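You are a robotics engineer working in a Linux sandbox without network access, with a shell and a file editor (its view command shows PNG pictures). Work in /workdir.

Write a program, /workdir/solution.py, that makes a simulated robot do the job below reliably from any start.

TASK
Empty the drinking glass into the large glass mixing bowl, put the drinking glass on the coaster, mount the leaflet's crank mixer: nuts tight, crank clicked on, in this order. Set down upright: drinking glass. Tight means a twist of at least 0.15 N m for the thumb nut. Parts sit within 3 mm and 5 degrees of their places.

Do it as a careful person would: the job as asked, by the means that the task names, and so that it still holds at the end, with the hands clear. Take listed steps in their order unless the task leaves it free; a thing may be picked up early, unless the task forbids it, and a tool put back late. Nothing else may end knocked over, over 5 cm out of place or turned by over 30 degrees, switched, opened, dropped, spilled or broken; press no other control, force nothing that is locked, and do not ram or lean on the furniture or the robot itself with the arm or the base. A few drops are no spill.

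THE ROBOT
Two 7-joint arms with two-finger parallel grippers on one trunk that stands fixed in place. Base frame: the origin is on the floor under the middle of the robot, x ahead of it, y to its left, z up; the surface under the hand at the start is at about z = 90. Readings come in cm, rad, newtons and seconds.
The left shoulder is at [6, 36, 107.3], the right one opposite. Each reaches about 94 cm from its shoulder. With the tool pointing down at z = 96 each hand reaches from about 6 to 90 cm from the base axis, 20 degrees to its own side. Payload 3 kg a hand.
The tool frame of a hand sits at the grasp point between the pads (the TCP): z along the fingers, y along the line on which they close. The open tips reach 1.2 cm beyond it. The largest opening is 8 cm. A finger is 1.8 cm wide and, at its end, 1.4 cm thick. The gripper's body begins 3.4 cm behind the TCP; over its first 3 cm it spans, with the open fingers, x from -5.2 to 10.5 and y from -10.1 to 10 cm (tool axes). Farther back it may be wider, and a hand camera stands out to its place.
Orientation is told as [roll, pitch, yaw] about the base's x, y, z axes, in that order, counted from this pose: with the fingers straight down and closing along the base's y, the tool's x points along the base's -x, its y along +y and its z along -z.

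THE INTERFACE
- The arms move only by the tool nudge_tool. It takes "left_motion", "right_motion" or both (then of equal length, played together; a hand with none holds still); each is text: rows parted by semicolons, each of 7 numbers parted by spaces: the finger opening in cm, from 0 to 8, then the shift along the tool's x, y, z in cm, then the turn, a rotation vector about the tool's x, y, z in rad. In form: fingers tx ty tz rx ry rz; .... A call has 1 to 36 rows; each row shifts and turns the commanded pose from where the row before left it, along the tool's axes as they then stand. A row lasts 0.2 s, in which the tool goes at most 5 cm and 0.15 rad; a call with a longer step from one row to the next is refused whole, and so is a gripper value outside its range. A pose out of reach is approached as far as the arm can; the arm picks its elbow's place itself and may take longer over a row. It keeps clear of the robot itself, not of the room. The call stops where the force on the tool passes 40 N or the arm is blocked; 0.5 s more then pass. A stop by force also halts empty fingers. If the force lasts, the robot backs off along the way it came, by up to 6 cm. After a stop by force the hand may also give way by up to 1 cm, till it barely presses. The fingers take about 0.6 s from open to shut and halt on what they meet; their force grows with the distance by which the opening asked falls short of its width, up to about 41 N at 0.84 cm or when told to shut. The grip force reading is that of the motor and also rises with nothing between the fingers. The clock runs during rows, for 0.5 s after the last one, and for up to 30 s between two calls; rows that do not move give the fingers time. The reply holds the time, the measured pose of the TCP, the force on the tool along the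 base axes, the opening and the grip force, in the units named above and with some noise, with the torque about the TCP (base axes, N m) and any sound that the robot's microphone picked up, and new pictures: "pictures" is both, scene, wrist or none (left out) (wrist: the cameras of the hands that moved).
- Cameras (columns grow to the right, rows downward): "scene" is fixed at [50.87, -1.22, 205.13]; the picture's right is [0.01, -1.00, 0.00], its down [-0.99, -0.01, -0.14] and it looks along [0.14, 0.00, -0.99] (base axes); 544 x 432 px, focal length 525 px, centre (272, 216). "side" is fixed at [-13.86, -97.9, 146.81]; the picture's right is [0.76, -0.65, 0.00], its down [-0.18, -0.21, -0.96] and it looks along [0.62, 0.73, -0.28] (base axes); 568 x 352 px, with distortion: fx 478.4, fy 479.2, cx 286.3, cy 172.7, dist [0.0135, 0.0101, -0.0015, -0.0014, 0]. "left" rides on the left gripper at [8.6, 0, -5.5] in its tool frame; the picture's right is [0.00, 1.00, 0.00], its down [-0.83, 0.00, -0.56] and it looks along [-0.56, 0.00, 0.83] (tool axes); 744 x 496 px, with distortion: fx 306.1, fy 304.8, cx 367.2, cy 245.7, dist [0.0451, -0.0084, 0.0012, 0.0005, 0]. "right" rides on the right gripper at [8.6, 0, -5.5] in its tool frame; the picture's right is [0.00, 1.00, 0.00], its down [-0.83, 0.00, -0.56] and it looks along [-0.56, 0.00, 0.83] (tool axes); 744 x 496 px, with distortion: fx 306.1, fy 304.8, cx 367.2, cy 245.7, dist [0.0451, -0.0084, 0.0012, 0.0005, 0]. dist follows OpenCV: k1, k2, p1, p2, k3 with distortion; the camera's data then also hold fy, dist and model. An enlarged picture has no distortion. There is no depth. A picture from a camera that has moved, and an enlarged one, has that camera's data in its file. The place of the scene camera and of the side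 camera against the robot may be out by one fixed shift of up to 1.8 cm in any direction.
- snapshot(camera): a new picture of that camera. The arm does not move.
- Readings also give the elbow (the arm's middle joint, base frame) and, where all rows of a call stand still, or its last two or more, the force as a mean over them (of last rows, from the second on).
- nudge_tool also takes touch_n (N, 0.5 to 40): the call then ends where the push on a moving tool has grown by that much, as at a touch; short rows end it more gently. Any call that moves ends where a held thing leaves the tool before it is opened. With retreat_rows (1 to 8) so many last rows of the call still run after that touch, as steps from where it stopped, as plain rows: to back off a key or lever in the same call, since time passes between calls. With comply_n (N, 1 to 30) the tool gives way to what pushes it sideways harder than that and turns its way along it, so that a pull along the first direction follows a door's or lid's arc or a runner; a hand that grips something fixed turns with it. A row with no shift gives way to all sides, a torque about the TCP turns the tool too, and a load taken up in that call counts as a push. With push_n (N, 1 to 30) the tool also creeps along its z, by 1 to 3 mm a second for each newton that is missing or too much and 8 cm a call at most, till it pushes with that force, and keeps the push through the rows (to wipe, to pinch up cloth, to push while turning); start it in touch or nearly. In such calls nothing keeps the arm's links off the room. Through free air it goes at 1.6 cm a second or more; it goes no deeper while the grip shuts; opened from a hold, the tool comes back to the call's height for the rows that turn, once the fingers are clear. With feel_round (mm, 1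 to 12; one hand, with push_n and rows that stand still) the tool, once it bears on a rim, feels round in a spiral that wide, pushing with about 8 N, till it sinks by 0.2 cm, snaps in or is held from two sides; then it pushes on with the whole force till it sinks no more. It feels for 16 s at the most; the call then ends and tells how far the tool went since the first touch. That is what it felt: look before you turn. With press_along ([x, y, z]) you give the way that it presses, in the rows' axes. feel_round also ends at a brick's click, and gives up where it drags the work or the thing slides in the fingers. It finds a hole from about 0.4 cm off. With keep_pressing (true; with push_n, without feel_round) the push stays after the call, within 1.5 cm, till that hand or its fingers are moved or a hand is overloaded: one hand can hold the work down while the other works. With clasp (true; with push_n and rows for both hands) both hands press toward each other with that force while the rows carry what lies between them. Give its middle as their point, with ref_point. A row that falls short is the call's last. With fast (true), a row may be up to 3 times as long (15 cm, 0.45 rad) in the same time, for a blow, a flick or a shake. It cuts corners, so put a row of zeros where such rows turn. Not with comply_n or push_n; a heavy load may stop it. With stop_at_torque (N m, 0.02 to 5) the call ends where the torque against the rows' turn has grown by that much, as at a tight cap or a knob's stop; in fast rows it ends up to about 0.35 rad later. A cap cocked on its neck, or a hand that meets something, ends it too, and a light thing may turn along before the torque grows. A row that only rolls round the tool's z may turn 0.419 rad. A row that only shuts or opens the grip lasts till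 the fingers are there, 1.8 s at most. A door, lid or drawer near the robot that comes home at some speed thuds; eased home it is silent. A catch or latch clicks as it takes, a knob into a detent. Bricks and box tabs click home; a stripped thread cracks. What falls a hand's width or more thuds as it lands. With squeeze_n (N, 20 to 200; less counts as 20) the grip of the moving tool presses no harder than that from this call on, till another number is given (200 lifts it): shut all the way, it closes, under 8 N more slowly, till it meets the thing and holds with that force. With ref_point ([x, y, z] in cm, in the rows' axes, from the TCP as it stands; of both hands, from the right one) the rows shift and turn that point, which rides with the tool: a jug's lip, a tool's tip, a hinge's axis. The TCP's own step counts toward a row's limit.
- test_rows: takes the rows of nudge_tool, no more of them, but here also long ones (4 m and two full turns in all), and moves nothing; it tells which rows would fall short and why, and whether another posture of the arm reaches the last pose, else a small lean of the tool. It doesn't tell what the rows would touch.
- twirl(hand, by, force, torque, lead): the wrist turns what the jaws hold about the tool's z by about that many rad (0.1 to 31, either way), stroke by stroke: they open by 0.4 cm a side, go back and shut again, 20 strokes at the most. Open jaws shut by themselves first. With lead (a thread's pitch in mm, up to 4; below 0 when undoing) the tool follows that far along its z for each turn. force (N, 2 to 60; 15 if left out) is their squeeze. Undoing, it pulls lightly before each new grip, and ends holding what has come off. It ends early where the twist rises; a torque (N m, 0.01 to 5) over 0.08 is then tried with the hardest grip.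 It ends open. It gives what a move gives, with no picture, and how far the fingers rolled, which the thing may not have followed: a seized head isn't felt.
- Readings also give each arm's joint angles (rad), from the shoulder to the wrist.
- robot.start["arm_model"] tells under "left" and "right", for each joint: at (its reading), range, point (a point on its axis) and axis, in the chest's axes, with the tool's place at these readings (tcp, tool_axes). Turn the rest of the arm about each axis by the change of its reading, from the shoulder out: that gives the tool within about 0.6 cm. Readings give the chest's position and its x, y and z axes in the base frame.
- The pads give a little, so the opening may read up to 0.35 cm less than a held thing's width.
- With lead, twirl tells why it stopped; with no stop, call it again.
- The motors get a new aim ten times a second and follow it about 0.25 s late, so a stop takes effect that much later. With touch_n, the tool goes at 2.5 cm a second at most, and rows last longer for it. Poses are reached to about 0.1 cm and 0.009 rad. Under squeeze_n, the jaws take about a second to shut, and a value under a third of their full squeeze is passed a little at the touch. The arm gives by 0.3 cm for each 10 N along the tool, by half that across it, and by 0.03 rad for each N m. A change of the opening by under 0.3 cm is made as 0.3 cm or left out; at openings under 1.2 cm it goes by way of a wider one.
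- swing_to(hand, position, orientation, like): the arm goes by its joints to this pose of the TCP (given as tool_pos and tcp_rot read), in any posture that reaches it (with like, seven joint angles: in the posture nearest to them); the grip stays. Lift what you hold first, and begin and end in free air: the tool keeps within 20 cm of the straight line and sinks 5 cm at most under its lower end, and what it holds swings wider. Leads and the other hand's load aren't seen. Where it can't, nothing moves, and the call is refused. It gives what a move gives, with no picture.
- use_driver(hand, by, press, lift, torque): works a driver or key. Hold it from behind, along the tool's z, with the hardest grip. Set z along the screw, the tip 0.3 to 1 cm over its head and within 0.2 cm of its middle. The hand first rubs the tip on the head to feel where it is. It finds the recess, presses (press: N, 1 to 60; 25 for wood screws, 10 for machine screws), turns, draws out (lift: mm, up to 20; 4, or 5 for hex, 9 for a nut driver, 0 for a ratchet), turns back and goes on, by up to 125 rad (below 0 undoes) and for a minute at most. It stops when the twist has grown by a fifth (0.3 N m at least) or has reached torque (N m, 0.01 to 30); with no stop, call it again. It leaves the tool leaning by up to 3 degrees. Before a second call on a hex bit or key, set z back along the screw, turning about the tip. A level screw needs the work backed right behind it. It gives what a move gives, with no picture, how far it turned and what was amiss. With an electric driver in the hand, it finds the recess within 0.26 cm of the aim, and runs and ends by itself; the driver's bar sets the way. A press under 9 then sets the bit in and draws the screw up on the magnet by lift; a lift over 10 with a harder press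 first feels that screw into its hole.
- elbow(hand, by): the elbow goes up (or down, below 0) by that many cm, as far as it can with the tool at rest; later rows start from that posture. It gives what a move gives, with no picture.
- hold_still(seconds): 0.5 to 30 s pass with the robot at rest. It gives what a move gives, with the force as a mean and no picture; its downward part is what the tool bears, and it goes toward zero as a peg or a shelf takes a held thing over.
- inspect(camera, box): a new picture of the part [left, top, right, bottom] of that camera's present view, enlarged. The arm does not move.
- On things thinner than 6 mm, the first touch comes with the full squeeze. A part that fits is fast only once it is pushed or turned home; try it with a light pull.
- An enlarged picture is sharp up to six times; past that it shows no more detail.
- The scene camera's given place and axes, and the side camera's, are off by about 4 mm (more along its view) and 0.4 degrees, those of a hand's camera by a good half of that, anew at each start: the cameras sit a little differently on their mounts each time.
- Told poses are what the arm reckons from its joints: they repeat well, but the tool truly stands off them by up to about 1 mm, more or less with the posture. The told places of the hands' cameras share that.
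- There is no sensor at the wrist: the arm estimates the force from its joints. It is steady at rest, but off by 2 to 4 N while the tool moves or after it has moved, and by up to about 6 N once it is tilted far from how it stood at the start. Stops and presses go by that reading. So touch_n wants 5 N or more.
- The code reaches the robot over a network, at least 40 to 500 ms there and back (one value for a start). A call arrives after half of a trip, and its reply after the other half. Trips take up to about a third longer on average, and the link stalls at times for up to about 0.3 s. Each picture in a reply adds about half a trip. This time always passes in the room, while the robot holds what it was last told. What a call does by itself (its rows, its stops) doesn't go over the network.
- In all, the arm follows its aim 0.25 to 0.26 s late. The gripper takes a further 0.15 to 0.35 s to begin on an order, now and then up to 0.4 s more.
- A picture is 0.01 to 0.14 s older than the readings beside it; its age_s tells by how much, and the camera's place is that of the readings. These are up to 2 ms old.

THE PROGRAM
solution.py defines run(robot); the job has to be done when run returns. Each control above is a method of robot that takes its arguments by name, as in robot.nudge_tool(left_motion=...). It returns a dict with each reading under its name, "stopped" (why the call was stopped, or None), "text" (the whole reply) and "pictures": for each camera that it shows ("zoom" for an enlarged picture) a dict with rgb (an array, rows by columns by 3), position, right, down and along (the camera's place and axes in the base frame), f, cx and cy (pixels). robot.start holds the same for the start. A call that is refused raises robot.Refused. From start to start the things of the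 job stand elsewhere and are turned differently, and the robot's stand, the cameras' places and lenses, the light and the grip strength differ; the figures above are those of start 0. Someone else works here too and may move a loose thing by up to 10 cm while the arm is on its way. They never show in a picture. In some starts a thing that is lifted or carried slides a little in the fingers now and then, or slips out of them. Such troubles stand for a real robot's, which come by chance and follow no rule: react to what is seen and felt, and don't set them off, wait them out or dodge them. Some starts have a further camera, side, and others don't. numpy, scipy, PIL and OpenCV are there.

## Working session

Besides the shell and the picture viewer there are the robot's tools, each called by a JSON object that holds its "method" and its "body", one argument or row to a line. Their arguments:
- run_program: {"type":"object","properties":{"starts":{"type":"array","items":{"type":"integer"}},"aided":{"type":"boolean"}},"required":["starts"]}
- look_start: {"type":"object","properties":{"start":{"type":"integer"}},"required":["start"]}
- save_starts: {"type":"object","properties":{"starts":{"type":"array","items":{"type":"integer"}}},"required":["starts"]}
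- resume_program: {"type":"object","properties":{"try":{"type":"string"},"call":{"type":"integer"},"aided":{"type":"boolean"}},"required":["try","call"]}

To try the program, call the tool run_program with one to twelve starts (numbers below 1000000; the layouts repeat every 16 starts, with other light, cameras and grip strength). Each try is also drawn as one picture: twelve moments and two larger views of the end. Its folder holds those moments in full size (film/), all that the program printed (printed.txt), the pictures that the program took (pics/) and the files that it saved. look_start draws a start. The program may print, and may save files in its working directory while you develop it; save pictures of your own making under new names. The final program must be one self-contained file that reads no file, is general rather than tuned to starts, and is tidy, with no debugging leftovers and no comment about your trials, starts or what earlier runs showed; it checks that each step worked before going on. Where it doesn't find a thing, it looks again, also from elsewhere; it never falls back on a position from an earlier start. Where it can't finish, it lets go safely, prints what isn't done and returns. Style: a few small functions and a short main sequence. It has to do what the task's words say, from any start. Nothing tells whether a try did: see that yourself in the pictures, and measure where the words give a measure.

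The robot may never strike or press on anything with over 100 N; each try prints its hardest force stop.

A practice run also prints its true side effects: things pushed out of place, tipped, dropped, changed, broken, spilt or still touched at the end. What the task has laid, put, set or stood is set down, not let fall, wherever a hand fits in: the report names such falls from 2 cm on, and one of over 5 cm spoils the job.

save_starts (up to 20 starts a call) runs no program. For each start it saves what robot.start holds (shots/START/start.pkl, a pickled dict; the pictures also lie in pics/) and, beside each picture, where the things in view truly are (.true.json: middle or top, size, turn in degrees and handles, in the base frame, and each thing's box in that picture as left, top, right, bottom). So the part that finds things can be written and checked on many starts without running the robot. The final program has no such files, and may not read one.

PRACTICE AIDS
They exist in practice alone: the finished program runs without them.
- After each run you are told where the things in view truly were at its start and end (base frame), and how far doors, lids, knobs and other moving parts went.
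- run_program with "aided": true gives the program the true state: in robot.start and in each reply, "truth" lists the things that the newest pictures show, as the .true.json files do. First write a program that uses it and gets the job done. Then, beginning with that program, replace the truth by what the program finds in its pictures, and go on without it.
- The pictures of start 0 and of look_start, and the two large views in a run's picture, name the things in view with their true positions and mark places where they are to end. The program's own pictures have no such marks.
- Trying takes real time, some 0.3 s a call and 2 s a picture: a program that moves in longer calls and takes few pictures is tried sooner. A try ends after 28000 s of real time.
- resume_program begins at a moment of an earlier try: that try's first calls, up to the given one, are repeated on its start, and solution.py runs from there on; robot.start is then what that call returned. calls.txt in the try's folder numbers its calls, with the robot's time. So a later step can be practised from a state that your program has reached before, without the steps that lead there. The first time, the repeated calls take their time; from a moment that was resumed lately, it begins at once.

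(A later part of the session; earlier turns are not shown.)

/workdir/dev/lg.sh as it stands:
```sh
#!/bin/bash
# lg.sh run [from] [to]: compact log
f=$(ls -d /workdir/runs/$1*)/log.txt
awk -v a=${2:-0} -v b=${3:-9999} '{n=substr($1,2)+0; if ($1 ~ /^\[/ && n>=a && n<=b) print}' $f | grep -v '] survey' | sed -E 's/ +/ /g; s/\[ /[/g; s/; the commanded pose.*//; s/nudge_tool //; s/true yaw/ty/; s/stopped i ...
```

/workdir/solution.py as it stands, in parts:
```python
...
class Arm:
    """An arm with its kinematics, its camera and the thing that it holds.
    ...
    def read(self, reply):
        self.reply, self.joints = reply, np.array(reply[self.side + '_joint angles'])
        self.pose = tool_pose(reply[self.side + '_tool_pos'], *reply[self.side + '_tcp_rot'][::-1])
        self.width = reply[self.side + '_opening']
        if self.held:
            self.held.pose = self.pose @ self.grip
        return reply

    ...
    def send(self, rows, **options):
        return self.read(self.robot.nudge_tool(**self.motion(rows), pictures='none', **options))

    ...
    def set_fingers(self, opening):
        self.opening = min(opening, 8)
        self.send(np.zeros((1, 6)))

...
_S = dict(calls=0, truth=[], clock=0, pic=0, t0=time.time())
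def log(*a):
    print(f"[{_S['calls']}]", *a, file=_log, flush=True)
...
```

{"method": "run_program", "body": {
  "starts": [28,32,29,44],
  "aided": true
}}

```text
start 28: the program ran to its end; ended at 130 s after 64 calls; force stops 0; side effects: none; picture: runs/025_start28/film.png
truly, at the start (base frame, cm): drinking glass middle [69.5, -13.2, 95.4], turned 164.0 degrees; large glass mixing bowl middle [65.0, 5.0, 95.2], turned -90.0 degrees; coaster top [69.0, -29.1, 90.5], turned -107.0 degrees; mixer bridge middle [59.0, 36.5, 93.3], turned 0.0 degrees; beater middle [68.9, 24.8, 97.4], turned -90.0 degrees; beater middle [75.7, 24.8, 97.4], turned -90.0 degrees; gearbox middle [56.0, 22.7, 93.1], turned -162.0 degrees; thumb nut middle [48.7, -16.0, 91.6], turned -90.0 degrees; thumb nut middle [47.4, -24.4, 91.6], turned 55.0 degrees; crank middle [54.7, -20.6, 92.0], turned 174.0 degrees; mixer board middle [62.5, 31.0, 95.6], turned -90.0 degrees; glass flour bowl middle [59.0, -41.5, 94.5], turned -70.0 degrees
truly, at the end (base frame, cm): drinking glass middle [69.1, -29.3, 96.0], turned -13.0 degrees; large glass mixing bowl middle [65.0, 5.0, 95.2], turned -90.0 degrees; coaster top [69.0, -29.0, 90.5], turned -107.0 degrees; mixer bridge middle [59.0, 36.5, 93.3], turned 0.0 degrees; beater middle [68.9, 24.8, 97.4], turned -90.0 degrees; beater middle [75.7, 24.8, 97.4], turned -90.0 degrees; gearbox middle [56.0, 22.7, 93.1], turned -162.0 degrees; thumb nut middle [48.7, -16.0, 91.6], turned -90.0 degrees; thumb nut middle [47.4, -24.4, 91.6], turned 55.0 degrees; crank middle [54.7, -20.6, 92.0], turned 174.0 degrees; coaster middle [69.0, -29.0, 90.3], turned -107.0 degrees; glass flour bowl middle [59.0, -41.5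, 94.5], turned -70.0 degrees; glass potato bowl middle [88.5, -38.0, 94.5], turned -40.0 degrees; little glass dish middle [73.8, -51.5, 92.3], turned -90.0 degrees; crank board middle [52.2, -19.5, 90.8], turned -90.0 degrees; rubber spatula middle [58.0, -59.0, 90.6], turned 3.0 degrees
truly, parts that move: kitchen scale tare button slides from 0 (shut) to 2 (open) mm: -0 at the start, -0 to -0 on the way, -0 at the end

start 32: the program ran to its end; ended at 137 s after 64 calls; force stops 0; side effects: none; picture: runs/025_start32/film.png
truly, at the start (base frame, cm): drinking glass middle [75.4, -22.1, 95.4], turned -91.0 degrees; large glass mixing bowl middle [75.0, -5.0, 95.2], turned -90.0 degrees; coaster top [82.5, -35.5, 90.5], turned -105.0 degrees; mixer bridge middle [69.0, 26.5, 93.3], turned 0.0 degrees; beater middle [74.0, 8.8, 92.0], turned 107.0 degrees; beater middle [88.8, 24.4, 92.0], turned -138.0 degrees; gearbox middle [60.6, 17.1, 93.1], turned 169.0 degrees; thumb nut middle [59.1, -25.4, 91.6], turned -87.0 degrees; thumb nut middle [61.1, -30.3, 91.6], turned 165.0 degrees; crank middle [66.2, -25.7, 92.0], turned -70.0 degrees; crank board middle [62.8, -28.7, 90.8], turned -87.0 degrees
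truly, at the end (base frame, cm): drinking glass middle [82.6, -35.5, 96.0], turned 133.0 degrees; large glass mixing bowl middle [75.0, -5.0, 95.2], turned -90.0 degrees; coaster top [82.6, -35.5, 90.5], turned -105.0 degrees; mixer bridge middle [69.0, 26.5, 93.3], turned 0.0 degrees; beater middle [74.0, 8.8, 92.0], turned 107.0 degrees; beater middle [88.8, 24.4, 92.0], turned -138.0 degrees; gearbox middle [60.6, 17.1, 93.1], turned 169.0 degrees; thumb nut middle [59.1, -25.4, 91.6], turned -87.0 degrees; thumb nut middle [61.1, -30.3, 91.6], turned 165.0 degrees; crank middle [66.2, -25.7, 92.0], turned -70.0 degrees; coaster middle [82.6, -35.5, 90.3], turned -105.0 degrees; glass flour bowl middle [69.0, -51.5, 94.5], turned -70.0 degrees; crank board middle [62.8, -28.7, 90.8], turned -87.0 degrees; glass potato bowl middle [98.5, -48.0, 94.5], turned -40.0 degrees; little glass dish middle [83.8, -61.5, 92.3], turned -90.0 degrees; rubber spatula middle [68.0, -69.0, 90.6], turned 3.0 degrees
truly, parts that move: kitchen scale tare button slides from 0 (shut) to 2 (open) mm: -0 at the start, -0 to -0 on the way, -0 at the end

start 29: the program ran to its end; ended at 127 s after 64 calls; force stops 0; side effects: none; picture: runs/025_start29/film.png
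truly, at the start (base frame, cm): drinking glass middle [70.7, -19.3, 95.4], turned -91.0 degrees; large glass mixing bowl middle [50.3, 0.1, 95.2], turned -86.0 degrees; coaster top [70.4, -31.5, 90.5], turned -117.0 degrees; mixer bridge middle [51.9, 23.6, 92.9], turned 11.0 degrees; beater middle [74.3, 17.8, 92.4], turned -159.0 degrees; beater middle [69.5, 33.0, 92.4], turned 114.0 degrees; gearbox middle [72.1, -2.7, 92.3], turned -54.0 degrees; thumb nut middle [49.8, -19.9, 91.6], turned -91.0 degrees; thumb nut middle [49.7, -26.9, 91.6], turned -91.0 degrees; crank middle [56.2, -23.5, 93.1], turned -91.0 degrees; glass flour bowl middle [59.0, -46.5, 94.5], turned -70.0 degrees; mixer board middle [62.5, 26.0, 95.6], turned -90.0 degrees; coaster middle [70.4, -31.5, 90.3], turned -117.0 degrees; crank board middle [53.2, -23.4, 90.8], turned -91.0 degrees; balloon whisk middle [62.8, 42.5, 92.2], turned 4.0 degrees
truly, at the end (base frame, cm): drinking glass middle [70.7, -31.4, 96.0], turned 75.0 degrees; large glass mixing bowl middle [50.3, 0.1, 95.2], turned -86.0 degrees; coaster top [70.5, -31.6, 90.5], turned -116.0 degrees; mixer bridge middle [51.9, 23.6, 92.9], turned 11.0 degrees; beater middle [74.3, 17.8, 92.4], turned -159.0 degrees; beater middle [69.5, 33.0, 92.4], turned 114.0 degrees; gearbox middle [72.1, -2.7, 92.3], turned -54.0 degrees; thumb nut middle [49.8, -19.9, 91.6], turned -91.0 degrees; thumb nut middle [49.7, -26.9, 91.6], turned -91.0 degrees; crank middle [56.2, -23.5, 93.1], turned -91.0 degrees; coaster middle [70.5, -31.6, 90.3], turned -116.0 degrees; glass potato bowl middle [88.5, -43.0, 94.5], turned -40.0 degrees; glass flour bowl middle [59.0, -46.5, 94.5], turned -70.0 degrees; crank board middle [53.2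, -23.4, 90.8], turned -91.0 degrees; little glass dish middle [73.8, -56.5, 92.3], turned -90.0 degrees; rubber spatula middle [58.0, -64.0, 90.6], turned 3.0 degrees

start 44: the program ran to its end; ended at 125 s after 64 calls; force stops 0; side effects: none; picture: runs/025_start44/film.png
truly, at the start (base frame, cm): drinking glass middle [69.5, -13.2, 95.4], turned 164.0 degrees; large glass mixing bowl middle [65.0, 5.0, 95.2], turned -90.0 degrees; coaster top [69.0, -29.1, 90.5], turned -107.0 degrees; mixer bridge middle [59.0, 36.5, 93.3], turned 0.0 degrees; beater middle [68.9, 24.8, 97.4], turned -90.0 degrees; beater middle [75.7, 24.8, 97.4], turned -90.0 degrees; gearbox middle [56.0, 22.7, 93.1], turned -162.0 degrees; thumb nut middle [48.7, -16.0, 91.6], turned -90.0 degrees; thumb nut middle [47.4, -24.4, 91.6], turned 55.0 degrees; crank middle [54.7, -20.6, 92.0], turned 174.0 degrees; mixer board middle [62.5, 31.0, 95.6], turned -90.0 degrees; glass flour bowl middle [59.0, -41.5, 94.5], turned -70.0 degrees; crank board middle [52.2, -19.5, 90.8], turned -90.0 degrees; balloon whisk middle [62.8, 47.5, 92.2], turned 4.0 degrees; coaster middle [69.0, -29.1, 90.3], turned -107.0 degrees
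truly, at the end (base frame, cm): drinking glass middle [68.8, -28.9, 96.0], turned -45.0 degrees; large glass mixing bowl middle [65.0, 5.0, 95.2], turned -90.0 degrees; coaster top [69.0, -29.1, 90.5], turned -107.0 degrees; mixer bridge middle [59.0, 36.5, 93.3], turned 0.0 degrees; beater middle [68.9, 24.8, 97.4], turned -90.0 degrees; beater middle [75.7, 24.8, 97.4], turned -90.0 degrees; gearbox middle [56.0, 22.7, 93.1], turned -162.0 degrees; thumb nut middle [48.7, -16.0, 91.6], turned -90.0 degrees; thumb nut middle [47.4, -24.4, 91.6], turned 55.0 degrees; crank middle [54.7, -20.6, 92.0], turned 174.0 degrees; coaster middle [69.0, -29.1, 90.3], turned -107.0 degrees; glass flour bowl middle [59.0, -41.5, 94.5], turned -70.0 degrees; glass potato bowl middle [88.5, -38.0, 94.5], turned -40.0 degrees; little glass dish middle [73.8, -51.5, 92.3], turned -90.0 degrees; crank board middle [52.2, -19.5, 90.8], turned -90.0 degrees; rubber spatula middle [58.0, -59.0, 90.6], turned 3.0 degrees
truly, parts that move: kitchen scale tare button slides from 0 (shut) to 2 (open) mm: -0 at the start, -0 to -0 on the way, -0 at the end
```

```bash
cd /workdir; for s in 28 32 29 44; do echo == $s; W=170 dev/lg.sh 025_start$s 43 200 | grep "held\|TROUBLE\|WEDGED\|ASIDE\|lowered\|meas glass" | cut -c1-150; done
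```

```text
== 28
[44] held glass [0.64, 0.69, 0.7] 0.7 slid 0.06 w 7.7 at [69.49 -13.24 110.63] yaw 0.0 tilt 0.0 ERR [0.09 -0.04 0.03] ty 164.0 tilt 0
[47] held glass [0.08, 0.45, 0.65] 0.65 slid 0.35 w 7.62 at [62.1 0.49 108.07] yaw -175.3 tilt 0.9 ERR [-0. -0.01 0.07] ty -8.0 tilt 0
[51] held glass [0.68, 0.68, 0.69] 0.69 slid 0.01 w 7.62 at [66.52 3.94 110.77] yaw 5.7 tilt 106.9 ERR [0.02 -0.06 0.07] ty -137.0 tilt 107
[56] held glass [0.34, 0.63, 0.66] 0.66 slid 0.14 w 7.62 at [69.06 -29.29 97.86] yaw 179.5 tilt 0.2 ERR [0.06 0.01 -0.04] ty -13.0 tilt 0
[61] held glass [0.62, 0.64, 0.66] 0.66 slid 0.04 w 7.62 at [69.13 -29.32 95.97] yaw 179.7 tilt 0.2 ERR [0.03 -0.02 -0.03] ty -13.0 tilt 0
[61] lowered True off [0.05 -0.04 -0.03] dist 0.07 q [0.1 0.32 0. 1.87 -0. 0.93 -3.03]
[64] meas glass [0.43, 0.43, 0.43, 0.43, 0.43, 0.43, 0.43] n1 moved 0.13 at [69.15 -29.41 96. ] yaw 179.6 tilt 0.0 ERR [0.05 -0.11 0. ] ty -13.0 tilt 
== 32
[44] held glass [0.61, 0.63, 0.64] 0.64 slid 0.01 w 7.74 at [75.51 -22.31 108.59] yaw 0.0 tilt 0.0 ERR [0.11 -0.11 -0.01] ty -91.0 tilt 0
[47] held glass [0.39, 0.39, 0.58] 0.58 slid 0.21 w 7.74 at [71.38 -9.09 108.04] yaw -140.6 tilt 0.8 ERR [-0.12 -0.19 -0.06] ty 128.0 tilt 0
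[51] held glass [0.57, 0.66, 0.68] 0.68 slid 0.07 w 7.72 at [76.62 -6.63 110.58] yaw -77.5 tilt 108.8 ERR [0.12 -0.13 -0.12] ty 68.0 tilt 108
[56] held glass [0.25, 0.59, 0.61] 0.61 slid 0.15 w 7.72 at [82.6 -35.66 97.8 ] yaw -135.6 tilt 0.0 ERR [-0.2 -0.16 -0.1 ] ty 133.0 tilt 1
[61] held glass [0.56, 0.56, 0.58] 0.58 slid 0.00 w 7.72 at [82.58 -35.68 95.89] yaw -136.3 tilt 0.3 ERR [-0.12 -0.18 -0.21] ty 133.0 tilt 1
[61] lowered True off [-0.06 -0.09 -0.11] dist 0.17 q [-0.07 0.83 0.13 1.03 -0.11 1.29 -3.07]
[64] meas glass [0.58, 0.58, 0.58, 0.58, 0.58, 0.58, 0.58] n1 moved 0.22 at [82.44 -35.74 96. ] yaw -136.0 tilt 0.0 ERR [-0.16 -0.24 0. ] ty 133.0 til
== 29
[44] held glass [0.65, 0.69, 0.7] 0.7 slid 0.04 w 7.75 at [70.91 -19.24 108.58] yaw -0.1 tilt 0.0 ERR [0.11 -0.04 -0.02] ty -90.0 tilt 0
[47] held glass [0.46, 0.47, 0.53] 0.53 slid 0.18 w 7.75 at [47.62 -6.82 108.11] yaw 158.5 tilt 0.3 ERR [-0.18 -0.12 -0.09] ty 68.0 tilt 0
[51] held glass [0.67, 0.68, 0.69] 0.69 slid 0.01 w 7.75 at [51.92 -2.93 110.44] yaw -19.6 tilt 108.7 ERR [0.12 -0.23 0.04] ty 69.0 tilt 108
[56] held glass [0.56, 0.58, 0.59] 0.59 slid 0.01 w 7.75 at [70.51 -31.63 97.93] yaw 165.4 tilt 0.2 ERR [-0.09 -0.13 -0.17] ty 75.0 tilt 1
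[61] held glass [0.57, 0.58, 0.6] 0.6 slid 0.01 w 7.75 at [70.61 -31.6 95.92] yaw 165.4 tilt 0.2 ERR [-0.09 -0.2 -0.08] ty 75.0 tilt 1
[61] lowered True off [0.03 0.03 -0.08] dist 0.10 q [0.05 0.39 0.02 1.76 -0. 1. -2.82]
[64] meas glass [0.47, 0.47, 0.47, 0.47, 0.47, 0.47, 0.46] n1 moved 0.07 at [70.59 -31.57 96. ] yaw 165.2 tilt 0.0 ERR [-0.11 -0.17 -0. ] ty 75.0 tilt
== 44
[44] held glass [0.6, 0.65, 0.7] 0.7 slid 0.19 w 7.7 at [69.51 -13.29 110.6 ] yaw 0.0 tilt 0.8 ERR [0.01 0.01 -0.1 ] ty 164.0 tilt 0
[47] held glass [0.53, 0.53, 0.56] 0.56 slid 0.01 w 7.7 at [61.78 -1.46 108.13] yaw 154.2 tilt 0.1 ERR [-0.02 0.04 -0.17] ty -42.0 tilt 1
[51] held glass [0.17, 0.55, 0.73] 0.73 slid 0.62 w 7.67 at [66.46 2.12 110.33] yaw -24.9 tilt 104.0 ERR [0.16 0.02 0.13] ty -154.0 tilt 103
[56] held glass [0.48, 0.49, 0.52] 0.52 slid 0.01 w 7.67 at [69.06 -28.91 97.96] yaw 149.7 tilt 0.2 ERR [0.06 -0.01 -0.14] ty -45.0 tilt 2
[61] held glass [0.43, 0.46, 0.52] 0.52 slid 0.15 w 7.67 at [69.03 -28.95 95.96] yaw 149.7 tilt 0.9 ERR [0.03 -0.05 -0.14] ty -45.0 tilt 1
[61] lowered True off [-0.12 -0.01 -0.04] dist 0.15 q [-0.03 0.32 0.16 1.89 -0.1 0.89 -2.43]
[64] meas glass [0.48, 0.47, 0.47, 0.48, 0.48, 0.47, 0.47] n1 moved 0.21 at [68.86 -28.88 96. ] yaw 149.9 tilt 0.0 ERR [0.06 0.02 0. ] ty -45.0 tilt 0
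```

```bash
cd /workdir && cat dev/build.py && cat > dev/slip.py <<'E'

_go2 = Arm.go
def _loosen(arm, tag):
    w = [7.85, 7.92, 7.98][int(arm.robot.start['left_tool_pos'][0] * 100) % 3]
    arm.set_fingers(w); arm.send(np.zeros((4, 6))); arm.set_fingers(0); log('INJECT', tag, w, arm.width)
def _go3(arm, *way, **k):
    n = _S.setdefault('inj', 0)
    if arm.held and arm.held.kind == 'glass':
        if n in (0, 3) and k.get('step') == 2.5 and arm.pose[2, 3] < 99:
            _go2(arm, *way, **k); _S['inj'] += 1; return _loosen(arm, 'lift')
        if n == 1 and k.get('step') == 1 and len(way) > 20:
            m = [8, 12, 16, 22][int(arm.robot.start['left_tool_pos'][1] * 100) % 4]
            _go2(arm, *way[:m], **k); _S['inj'] += 1; _loosen(arm, f'tip {m * 4}'); return _go2(arm, *way[m:], **k)
        if n == 2 and not k and len(way) > 24:
            m = [8, 14, 20][int(arm.robot.start['left_tool_pos'][2] * 100) % 3]
            _go2(arm, *way[:m], **k); _S['inj'] += 1; _loosen(arm, f'back {108 - m * 4}'); return _go2(arm, *way[m:], **k)
    return _go2(arm, *way, **k)
Arm.go = _go3
E
python dev/build.py --last 2 && cat dev/slip.py >> solution.py
```

```text
import sys, glob, base64, pickle, argparse
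a = argparse.ArgumentParser(); a.add_argument('--resume'); a.add_argument('--last', type=int, default=99); a.add_argument('--final', action='store_true'); a.add_argument('-v', action='store_true'); a = a.parse_args()
src = ''.join(open(f).read() for f in sorted(glob.glob('/workdir/src/[a-z]_*.py')))
if not a.final:
    st = open(a.resume, 'rb').read() if a.resume else b''
    if st: print('resume at call', pickle.loads(st)['calls'])
    src += f"\n_RESUME = {base64.b64encode(st)!r}\n_LAST = {a.last}\n_VERBOSE = {a.v}\n" + open('/workdir/dev/hooks.py').read()
compile(src, 'solution.py', 'exec')
open('/workdir/solution.py', 'w').write(src)
```

{"method": "run_program", "body": {
  "starts": [28,32,29,30],
  "aided": true
}}

```text
start 28: the program ran to its end; ended at 334 s after 209 calls; force stops 0; side effects: oil glass tipped; spilled 3 ml or g; oil glass was dropped, not set down; something was spilt; picture: runs/026_start28/film.png
truly, at the start (base frame, cm): drinking glass middle [69.5, -13.2, 95.4], turned 164.0 degrees; large glass mixing bowl middle [65.0, 5.0, 95.2], turned -90.0 degrees; coaster top [69.0, -29.1, 90.5], turned -107.0 degrees; mixer bridge middle [59.0, 36.5, 93.3], turned 0.0 degrees; beater middle [68.9, 24.8, 97.4], turned -90.0 degrees; beater middle [75.7, 24.8, 97.4], turned -90.0 degrees; gearbox middle [56.0, 22.7, 93.1], turned -162.0 degrees; thumb nut middle [48.7, -16.0, 91.6], turned -90.0 degrees; thumb nut middle [47.4, -24.4, 91.6], turned 55.0 degrees; crank middle [54.7, -20.6, 92.0], turned 174.0 degrees; mixer board middle [62.5, 31.0, 95.6], turned -90.0 degrees; glass flour bowl middle [59.0, -41.5, 94.5], turned -70.0 degrees
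truly, at the end (base frame, cm): drinking glass middle [64.4, 5.5, 94.7], turned 20.0 degrees; large glass mixing bowl middle [65.0, 5.0, 95.2], turned -90.0 degrees; coaster top [69.0, -29.1, 90.5], turned -107.0 degrees; mixer bridge middle [59.0, 36.5, 93.3], turned 0.0 degrees; beater middle [68.9, 24.8, 97.4], turned -90.0 degrees; beater middle [75.7, 24.8, 97.4], turned -90.0 degrees; gearbox middle [56.0, 22.7, 93.1], turned -162.0 degrees; thumb nut middle [48.7, -16.0, 91.6], turned -90.0 degrees; thumb nut middle [47.4, -24.4, 91.6], turned 55.0 degrees; crank middle [54.7, -20.6, 92.0], turned 174.0 degrees; balloon whisk middle [62.8, 47.5, 92.2], turned 4.0 degrees; crank board middle [52.2, -19.5, 90.8], turned -90.0 degrees; kitchen scale tare button middle [49.4, 67.5, 91.9], slid to -0.0 (shut 0.0, open 0.2)
truly, parts that move: kitchen scale tare button slides from 0 (shut) to 2 (open) mm: -0 at the start, -0 to -0 on the way, -0 at the end
the glass has slipped in the hand
the glass is not to be seen
the glass is not to be seen
the glass is not to be seen
the glass is not to be seen

start 32: the program ran to its end; ended at 344 s after 211 calls; force stops 0; side effects: oil glass tipped; spilled 6 ml or g; oil glass was dropped, not set down; something was spilt; picture: runs/026_start32/film.png
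truly, at the start (base frame, cm): drinking glass middle [75.4, -22.1, 95.4], turned -91.0 degrees; large glass mixing bowl middle [75.0, -5.0, 95.2], turned -90.0 degrees; coaster top [82.5, -35.5, 90.5], turned -105.0 degrees; mixer bridge middle [69.0, 26.5, 93.3], turned 0.0 degrees; beater middle [74.0, 8.8, 92.0], turned 107.0 degrees; beater middle [88.8, 24.4, 92.0], turned -138.0 degrees; gearbox middle [60.6, 17.1, 93.1], turned 169.0 degrees; thumb nut middle [59.1, -25.4, 91.6], turned -87.0 degrees; thumb nut middle [61.1, -30.3, 91.6], turned 165.0 degrees; crank middle [66.2, -25.7, 92.0], turned -70.0 degrees; crank board middle [62.8, -28.7, 90.8], turned -87.0 degrees
truly, at the end (base frame, cm): drinking glass middle [74.8, -5.1, 94.5], turned 77.0 degrees; large glass mixing bowl middle [75.0, -5.0, 95.2], turned -90.0 degrees; coaster top [82.5, -35.5, 90.5], turned -105.0 degrees; mixer bridge middle [69.0, 26.5, 93.3], turned 0.0 degrees; beater middle [74.0, 8.7, 92.0], turned 103.0 degrees; beater middle [88.8, 24.4, 92.0], turned -138.0 degrees; gearbox middle [60.6, 17.1, 93.1], turned 169.0 degrees; thumb nut middle [59.1, -25.4, 91.6], turned -87.0 degrees; thumb nut middle [61.1, -30.3, 91.6], turned 165.0 degrees; crank middle [66.2, -25.7, 92.0], turned -70.0 degrees; kitchen scale tare button middle [59.4, 57.5, 91.9], slid to -0.0 (shut 0.0, open 0.2)
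truly, parts that move: kitchen scale tare button slides from 0 (shut) to 2 (open) mm: -0 at the start, -0 to -0 on the way, -0 at the end
the glass has slipped in the hand
the glass is not to be seen
the glass is not to be seen
the glass is not to be seen
the glass is not to be seen

start 29: the program ran to its end; ended at 456 s after 273 calls; force stops 0; side effects: oil glass tipped; oil glass was dropped, not set down; picture: runs/026_start29/film.png
truly, at the start (base frame, cm): drinking glass middle [70.7, -19.3, 95.4], turned -91.0 degrees; large glass mixing bowl middle [50.3, 0.1, 95.2], turned -86.0 degrees; coaster top [70.4, -31.5, 90.5], turned -117.0 degrees; mixer bridge middle [51.9, 23.6, 92.9], turned 11.0 degrees; beater middle [74.3, 17.8, 92.4], turned -159.0 degrees; beater middle [69.5, 33.0, 92.4], turned 114.0 degrees; gearbox middle [72.1, -2.7, 92.3], turned -54.0 degrees; thumb nut middle [49.8, -19.9, 91.6], turned -91.0 degrees; thumb nut middle [49.7, -26.9, 91.6], turned -91.0 degrees; crank middle [56.2, -23.5, 93.1], turned -91.0 degrees; glass flour bowl middle [59.0, -46.5, 94.5], turned -70.0 degrees; mixer board middle [62.5, 26.0, 95.6], turned -90.0 degrees; coaster middle [70.4, -31.5, 90.3], turned -117.0 degrees; crank board middle [53.2, -23.4, 90.8], turned -91.0 degrees; balloon whisk middle [62.8, 42.5, 92.2], turned 4.0 degrees
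truly, at the end (base frame, cm): drinking glass middle [50.3, 1.1, 94.5], turned 83.0 degrees; large glass mixing bowl middle [50.3, 0.1, 95.2], turned -86.0 degrees; coaster top [70.4, -31.5, 90.5], turned -117.0 degrees; mixer bridge middle [51.9, 23.6, 92.9], turned 11.0 degrees; beater middle [74.3, 17.8, 92.4], turned -159.0 degrees; beater middle [69.5, 33.0, 92.4], turned 114.0 degrees; gearbox middle [72.1, -2.7, 92.3], turned -54.0 degrees; thumb nut middle [49.8, -19.9, 91.6], turned -91.0 degrees; thumb nut middle [49.7, -26.9, 91.6], turned -91.0 degrees; crank middle [56.2, -23.5, 93.1], turned -91.0 degrees; glass flour bowl middle [59.0, -46.5, 94.5], turned -70.0 degrees; balloon whisk middle [62.8, 42.5, 92.2], turned 4.0 degrees; kitchen scale tare button middle [49.4, 62.5, 91.9], slid to -0.0 (shut 0.0, open 0.2); tablespoon middle [59.0, 51.0, 90.9], turned -2.0 degrees; crank board middle [53.2, -23.4, 90.8], turned -91.0 degrees
truly, parts that move: kitchen scale tare button slides from 0 (shut) to 2 (open) mm: -0 at the start, -0 to -0 on the way, -0 at the end
the glass has slipped in the hand
the glass is not to be seen
no hand can get at the glass
no hand can get at the glass
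the glass is not to be seen
no hand can get at the glass
no hand can get at the glass

start 30: the program ran to its end; ended at 388 s after 252 calls; force stops 0; side effects: oil glass tipped; spilled 7 ml or g; oil glass was dropped, not set down; something was spilt; picture: runs/026_start30/film.png
truly, at the start (base frame, cm): drinking glass middle [76.9, -12.7, 95.4], turned -94.0 degrees; large glass mixing bowl middle [65.0, 5.0, 95.2], turned -90.0 degrees; coaster top [75.5, -24.6, 90.5], turned -106.0 degrees; mixer bridge middle [59.0, 36.5, 93.3], turned 0.0 degrees; beater middle [68.9, 24.8, 97.4], turned -90.0 degrees; beater middle [75.7, 24.8, 97.4], turned -90.0 degrees; gearbox middle [55.9, 26.0, 93.1], turned 0.0 degrees; thumb nut middle [49.9, -17.6, 91.6], turned 10.0 degrees; thumb nut middle [56.4, -21.3, 91.6], turned -24.0 degrees; crank middle [57.1, -14.6, 91.9], turned -164.0 degrees; glass flour bowl middle [59.0, -41.5, 94.5], turned -70.0 degrees; crank board middle [53.5, -19.4, 90.8], turned -89.0 degrees; coaster middle [75.5, -24.6, 90.3], turned -106.0 degrees; mixer board middle [62.5, 31.0, 95.6], turned -90.0 degrees; little glass dish middle [73.8, -51.5, 92.3], turned -90.0 degrees
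truly, at the end (base frame, cm): drinking glass middle [64.0, 5.0, 94.7], turned -61.0 degrees; large glass mixing bowl middle [65.0, 5.0, 95.2], turned -90.0 degrees; coaster top [75.5, -24.6, 90.5], turned -106.0 degrees; mixer bridge middle [59.0, 36.5, 93.3], turned 0.0 degrees; beater middle [68.9, 24.8, 97.4], turned -90.0 degrees; beater middle [75.7, 24.8, 97.4], turned -90.0 degrees; gearbox middle [55.9, 26.0, 93.1], turned 0.0 degrees; thumb nut middle [49.9, -17.6, 91.6], turned 10.0 degrees; thumb nut middle [56.4, -21.3, 91.6], turned -24.0 degrees; crank middle [57.2, -14.6, 91.9], turned -164.0 degrees; balloon whisk middle [62.8, 47.5, 92.2], turned 4.0 degrees; crank board middle [53.5, -19.4, 90.8], turned -89.0 degrees; kitchen scale tare button middle [49.4, 67.5, 91.9], slid to -0.0 (shut 0.0, open 0.2)
truly, parts that move: kitchen scale tare button slides from 0 (shut) to 2 (open) mm: -0 at the start, -0 to -0 on the way, -0 at the end
the glass has slipped in the hand
the glass is not to be seen
the glass is not to be seen
the glass is not to be seen
the glass is not to be seen
```

```bash
cd /workdir; for s in 28 32 29 30; do echo == $s; W=170 dev/lg.sh 026_start$s 42 130 | grep "held\|TROUBLE\|WEDGED\|ASIDE\|lowered\|meas glass\|INJECT\|TOUCH" | sed 's/ yaw [-0-9.]*//; s/ty [-0-9.]*//' | cut -c1-140 | head -22; done
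```

```text
== 28
[42] meas glass [0.68] n1 moved 0.05 at [69.5 -13.27 95.4 ] tilt 0.0 ERR [0. -0.07 0. ]  tilt 0
[46] INJECT lift 7.92 8.01
[47] held glass [0.03, 0.04, 0.04] 0.42 slid 1.72 w 8.01 at [69.52 -13.34 108.93] tilt 0.4 ERR [0.02 -0.14 0.03]  tilt 0
[47] ASIDE
[52] held glass [0.44, 0.44, 0.45] 0.45 slid 0.01 w 8.01 at [39.04 11.96 97.42] tilt 0.2 ERR [0.04 -0.14 0.02]  tilt 0
[56] right [39.07, 11.98, 99.7] F [0.9, 0.3, 0.4] op 8.01 ["r 13: TOUCH
[57] held glass [0.43, 0.42, 0.43] 0.43 slid 0.01 w 8.01 at [39.08 11.99 95.38] tilt 0.2 ERR [0.08 -0.11 -0.02]  tilt 0
[57] lowered True off [0.1 -0.01 -0.02] dist 0.10 q [0.68 0.19 0.3 2.04 -0.07 0.93 1.02]
[57] WEDGED
[61] meas glass [0.44, 0.44, 0.44, 0.44, 0.43, 0.43, 0.44] n1 moved 0.05 at [39.05 12. 95.4 ] tilt 0.0 ERR [0.05 -0.1 0. ]  tilt 0
[68] meas glass [0.4, 0.4, 0.4, 0.4, 0.4, 0.4, 0.4] n1 moved 0.05 at [39.03 12.04 95.4 ] tilt 0.0 ERR [0.03 -0.06 0. ]  tilt 0
[72] meas glass [0.45, 0.45, 0.45, 0.45, 0.45, 0.45, 0.45] n2 moved 0.01 at [39.03 12.04 95.4 ] tilt 0.0 ERR [0.03 -0.06 0. ]  tilt 0
[75] meas glass [0.61, 0.61, 0.62, 0.6, 0.61, 0.6, 0.61] n1 moved 0.05 at [39.03 12.08 95.4 ] tilt 0.0 ERR [0.03 -0.02 0. ]  tilt 0
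[77] held glass [0.66, 0.66, 0.68] 0.68 slid 0.00 w 7.67 at [39.02 12.01 110.59] tilt 0.2 ERR [0.02 0.01 -0.01]  tilt 0
[80] held glass [0.34, 0.41, 0.49] 0.49 slid 0.17 w 7.67 at [61.89 -0.47 108.19] tilt 1.0 ERR [0.09 -0.07 -0.01]  tilt 0
[84] INJECT tip 48 7.92 0.0
[87] TROUBLE in look the glass has slipped in the hand [0.09, 0.11, 0.11, 0.0]
[91] INJECT back 76 7.92 0.0
== 32
[42] meas glass [0.63] n1 moved 0.05 at [75.43 -22.13 95.4 ] tilt 0.0 ERR [0.03 -0.03 0. ]  tilt 0
[46] INJECT lift 7.92 8.01
[47] held glass [0.08, 0.08, 0.09] 0.44 slid 1.52 w 8.01 at [75.41 -22.08 107.12] tilt 0.4 ERR [0.01 0.02 -0.08]  tilt 0
[47] ASIDE
[52] held glass [0.32, 0.33, 0.34] 0.42 slid 0.01 w 8.01 at [43.02 -20.03 97.43] tilt 0.2 ERR [0.02 0.07 -0.07]  tilt 0
[56] right [43.07, -19.99, 99.38] F [-0.4, -0.7, -2.2] op 8.01 ["r 13: TOUCH
[57] held glass [0.35, 0.35, 0.39] 0.42 slid 0.01 w 8.01 at [43.05 -19.98 95.3 ] tilt 0.2 ERR [0.05 0.02 -0.1 ]  tilt 0
[57] lowered True off [0.03 0.02 -0.1 ] dist 0.14 q [0.52 -0.33 -0.11 2.64 -0.04 0.83 -0.35]
[57] WEDGED
[61] meas glass [0.49, 0.5, 0.5, 0.49, 0.49, 0.49, 0.49] n1 moved 0.03 at [43.03 -20.02 95.4 ] tilt 0.0 ERR [-0.07 -0.02 0. ]  tilt 0
[68] meas glass [0.43, 0.43, 0.43, 0.43, 0.43, 0.43, 0.43] n1 moved 0.05 at [43.07 -20.05 95.4 ] tilt 0.0 ERR [-0.03 -0.05 0. ]  tilt 0
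[72] meas glass [0.5, 0.5, 0.5, 0.5, 0.5, 0.5, 0.5] n2 moved 0.01 at [43.07 -20.05 95.4 ] tilt 0.0 ERR [-0.03 -0.05 0. ]  tilt 0
[75] meas glass [0.59, 0.59, 0.58, 0.59, 0.59, 0.59, 0.59] n1 moved 0.02 at [43.05 -20.04 95.4 ] tilt 0.0 ERR [0.05 -0.04 -0. ]  tilt 0
[77] held glass [0.62, 0.65, 0.66] 0.66 slid 0.04 w 7.75 at [43. -20.08 108.56] tilt 0.1 ERR [-0. -0.08 -0.04]  tilt 0
[80] held glass [0.31, 0.33, 0.41] 0.41 slid 0.19 w 7.75 at [71.31 -8.84 108.23] tilt 1.6 ERR [0.01 -0.04 0.03]  tilt 0
[84] INJECT tip 64 7.92 0.0
[87] TROUBLE in look the glass has slipped in the hand [0.09, 0.11, 0.11, 0.0]
[91] INJECT back 76 7.92 0.0
== 29
[42] meas glass [0.7] n1 moved 0.04 at [70.81 -19.3 95.4 ] tilt 0.0 ERR [0.11 -0. 0. ]  tilt 0
[46] INJECT lift 7.98 7.99
[47] held glass [0.0, 0.0, 0.0] 0.46 slid 1.26 w 7.99 at [71.03 -19.11 107.89] tilt 5.4 ERR [0.33 0.49 0.49]  tilt 4
[47] ASIDE
[52] held glass [0.41, 0.41, 0.43] 0.43 slid 0.00 w 7.99 at [35.09 -20.03 97.39] tilt 0.4 ERR [0.39 0.47 0.49]  tilt 6
[56] right [35.03, -20.16, 99.44] F [1.1, -0.8, -2.3] op 7.99 ["r 8: TOUCH
[57] held glass [0.44, 0.43, 0.43] 0.51 slid 0.00 w 7.99 at [35.04 -19.98 96.15] tilt 0.2 ERR [0.44 0.52 0.45]  tilt 6
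[57] lowered True off [0.06 0.02 0.75] dist 0.76 q [0.37 -0.54 0.12 2.79 0.13 0.97 0.38]
[57] WEDGED
[61] meas glass [0.09, 0.09, 0.08, 0.55, 0.55, 0.55, 0.12] n1 moved 0.94 at [34.07 -20.08 95.4 ] tilt 0.0 ERR [0.07 0.02 0. ]  tilt 0
[68] meas glass [0.62] n1 moved 0.04 at [34.05 -20.1 95.4 ] tilt 0.0 ERR [0.05 -0. 0. ]  tilt 0
[72] meas glass [0.67] n2 moved 0.01 at [34.04 -20.1 95.4 ] tilt 0.0 ERR [0.04 -0. 0. ]  tilt 0
[75] meas glass [0.67] n1 moved 0.05 at [34.09 -20.11 95.4 ] tilt 0.0 ERR [0.09 -0.01 0. ]  tilt 0
[77] held glass [0.7, 0.7, 0.71] 0.71 slid 0.01 w 7.75 at [34.08 -20.1 108.59] tilt 0.0 ERR [0.08 -0. -0.01]  tilt 0
[80] held glass [0.44, 0.48, 0.54] 0.54 slid 0.13 w 7.75 at [47.72 -5.7 108.1 ] tilt 0.5 ERR [-0.08 -0.1 -0. ]  tilt 0
[84] INJECT tip 48 7.98 0.0
[87] TROUBLE in look the glass has slipped in the hand [0.05, 0.07, 0.07, 0.0]
[91] INJECT back 52 7.98 0.0
== 30
[42] meas glass [0.62] n1 moved 0.06 at [77.01 -12.72 95.4 ] tilt 0.0 ERR [0.11 -0.02 -0. ]  tilt 0
[46] INJECT lift 7.98 8.0
[47] held glass [0.02, 0.04, 0.02] 0.41 slid 1.58 w 8.0 at [76.44 -12.96 109.13] tilt 0.2 ERR [0.04 -0.06 -0.07]  tilt 0
[47] ASIDE
[52] held glass [0.5, 0.5, 0.49] 0.5 slid 0.00 w 8.0 at [38.97 12.03 97.48] tilt 0.1 ERR [0.07 -0.07 -0.12]  tilt 0
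[57] held glass [0.4, 0.41, 0.41] 0.41 slid 0.01 w 8.0 at [38.97 12.03 95.35] tilt 0.1 ERR [0.07 -0.07 -0.05]  tilt 0
[57] lowered True off [-0.04 0.02 -0.05] dist 0.07 q [0.7 0.19 0.28 2.03 -0.07 0.93 1.02]
[57] WEDGED
[61] meas glass [0.49, 0.49, 0.49, 0.49, 0.49, 0.49, 0.49] n1 moved 0.04 at [38.97 12.02 95.4 ] tilt 0.0 ERR [0.07 -0.08 0. ]  tilt 0
[68] meas glass [0.48, 0.48, 0.48, 0.48, 0.48, 0.48, 0.48] n1 moved 0.02 at [38.96 12.02 95.4 ] tilt 0.0 ERR [0.06 -0.08 0. ]  tilt 0
[72] meas glass [0.54, 0.54, 0.54, 0.54, 0.54, 0.54, 0.54] n2 moved 0.01 at [38.95 12.02 95.4 ] tilt 0.0 ERR [0.05 -0.08 0. ]  tilt 0
[75] meas glass [0.63] n1 moved 0.04 at [38.96 12.01 95.4 ] tilt 0.0 ERR [0.06 -0.09 0. ]  tilt 0
[77] held glass [0.55, 0.64, 0.64] 0.64 slid 0.09 w 7.72 at [39. 12.05 110.65] tilt 0.0 ERR [0.1 -0.05 -0.05]  tilt 0
[80] held glass [0.23, 0.33, 0.61] 0.61 slid 0.26 w 7.72 at [61.85 0.58 108.13] tilt 0.4 ERR [-0.15 0.28 -0.07]  tilt 0
[84] INJECT tip 32 7.98 7.97
[88] held glass [0.02, 0.06, 0.07] 0.66 slid 5.50 w 7.97 at [68.66 4.33 108.35] tilt 85.9 ERR [0.06 0.23 -0.35]  tilt 87
[89] ASIDE
[94] held glass [0.37, 0.48, 0.54] 0.55 slid 0.35 w 7.97 at [39.21 11.98 97.34] tilt 1.0 ERR [-0.19 0.18 -0.16]  tilt 1
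[99] held glass [0.51, 0.51, 0.53] 0.53 slid 0.01 w 7.97 at [39.06 12.08 95.3 ] tilt 0.2 ERR [-0.14 0.18 -0.1 ]  tilt 1
[99] lowered True off [0.07 0.08 -0.1 ] dist 0.16 q [1.11 0.13 -0.1 2.15 -0.48 0.72 -1.79]
[99] WEDGED
[103] meas glass [0.53, 0.53, 0.53, 0.53, 0.53, 0.53, 0.53] n1 moved 0.15 at [39.03 12.15 95.4 ] tilt 0.0 ERR [-0.17 0.25 -0. ]  tilt 0
```

```bash
cd /workdir && cat > dev/slip.py <<'E'

_go2 = Arm.go
def _loosen(arm, tag):
    arm.set_fingers(7.95); arm.set_fingers(0); log('INJECT', tag, arm.width)
    if arm.width < 1: raise SystemExit
def _go3(arm, *way, **k):
    n = _S.setdefault('inj', int(arm.robot.start['left_tool_pos'][0] * 100) % 4)
    if arm.held and arm.held.kind == 'glass':
        if n == 1 and k.get('step') == 2.5 and arm.pose[2, 3] < 99 and _S['step'] == 1:
            _go2(arm, *way, **k); _S['inj'] = 9; return _loosen(arm, 'lift')
        if n == 0 and not k and len(way) > 24:
            m = [19, 20, 22][int(arm.robot.start['left_tool_pos'][2] * 100) % 3]
            _go2(arm, *way[:m], **k); _S['inj'] = 1; _loosen(arm, f'back {108 - m * 4}'); return _go2(arm, *way[m:], **k)
        if n == 1 and _S['step'] == 1 and not k:
            _go2(arm, *way, **k); _S['inj'] = 9; return _loosen(arm, 'carry')
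    return _go2(arm, *way, **k)
Arm.go = _go3
E
python - <<'E'
s = open('/workdir/dev/slip.py').read()
s = s.replace("_S['inj'] = 1;", "_S['inj'] = 9;")
open('/workdir/dev/slip.py', 'w').write(s)
E
python dev/build.py && cat dev/slip.py >> solution.py
```

```text
(no output)
```

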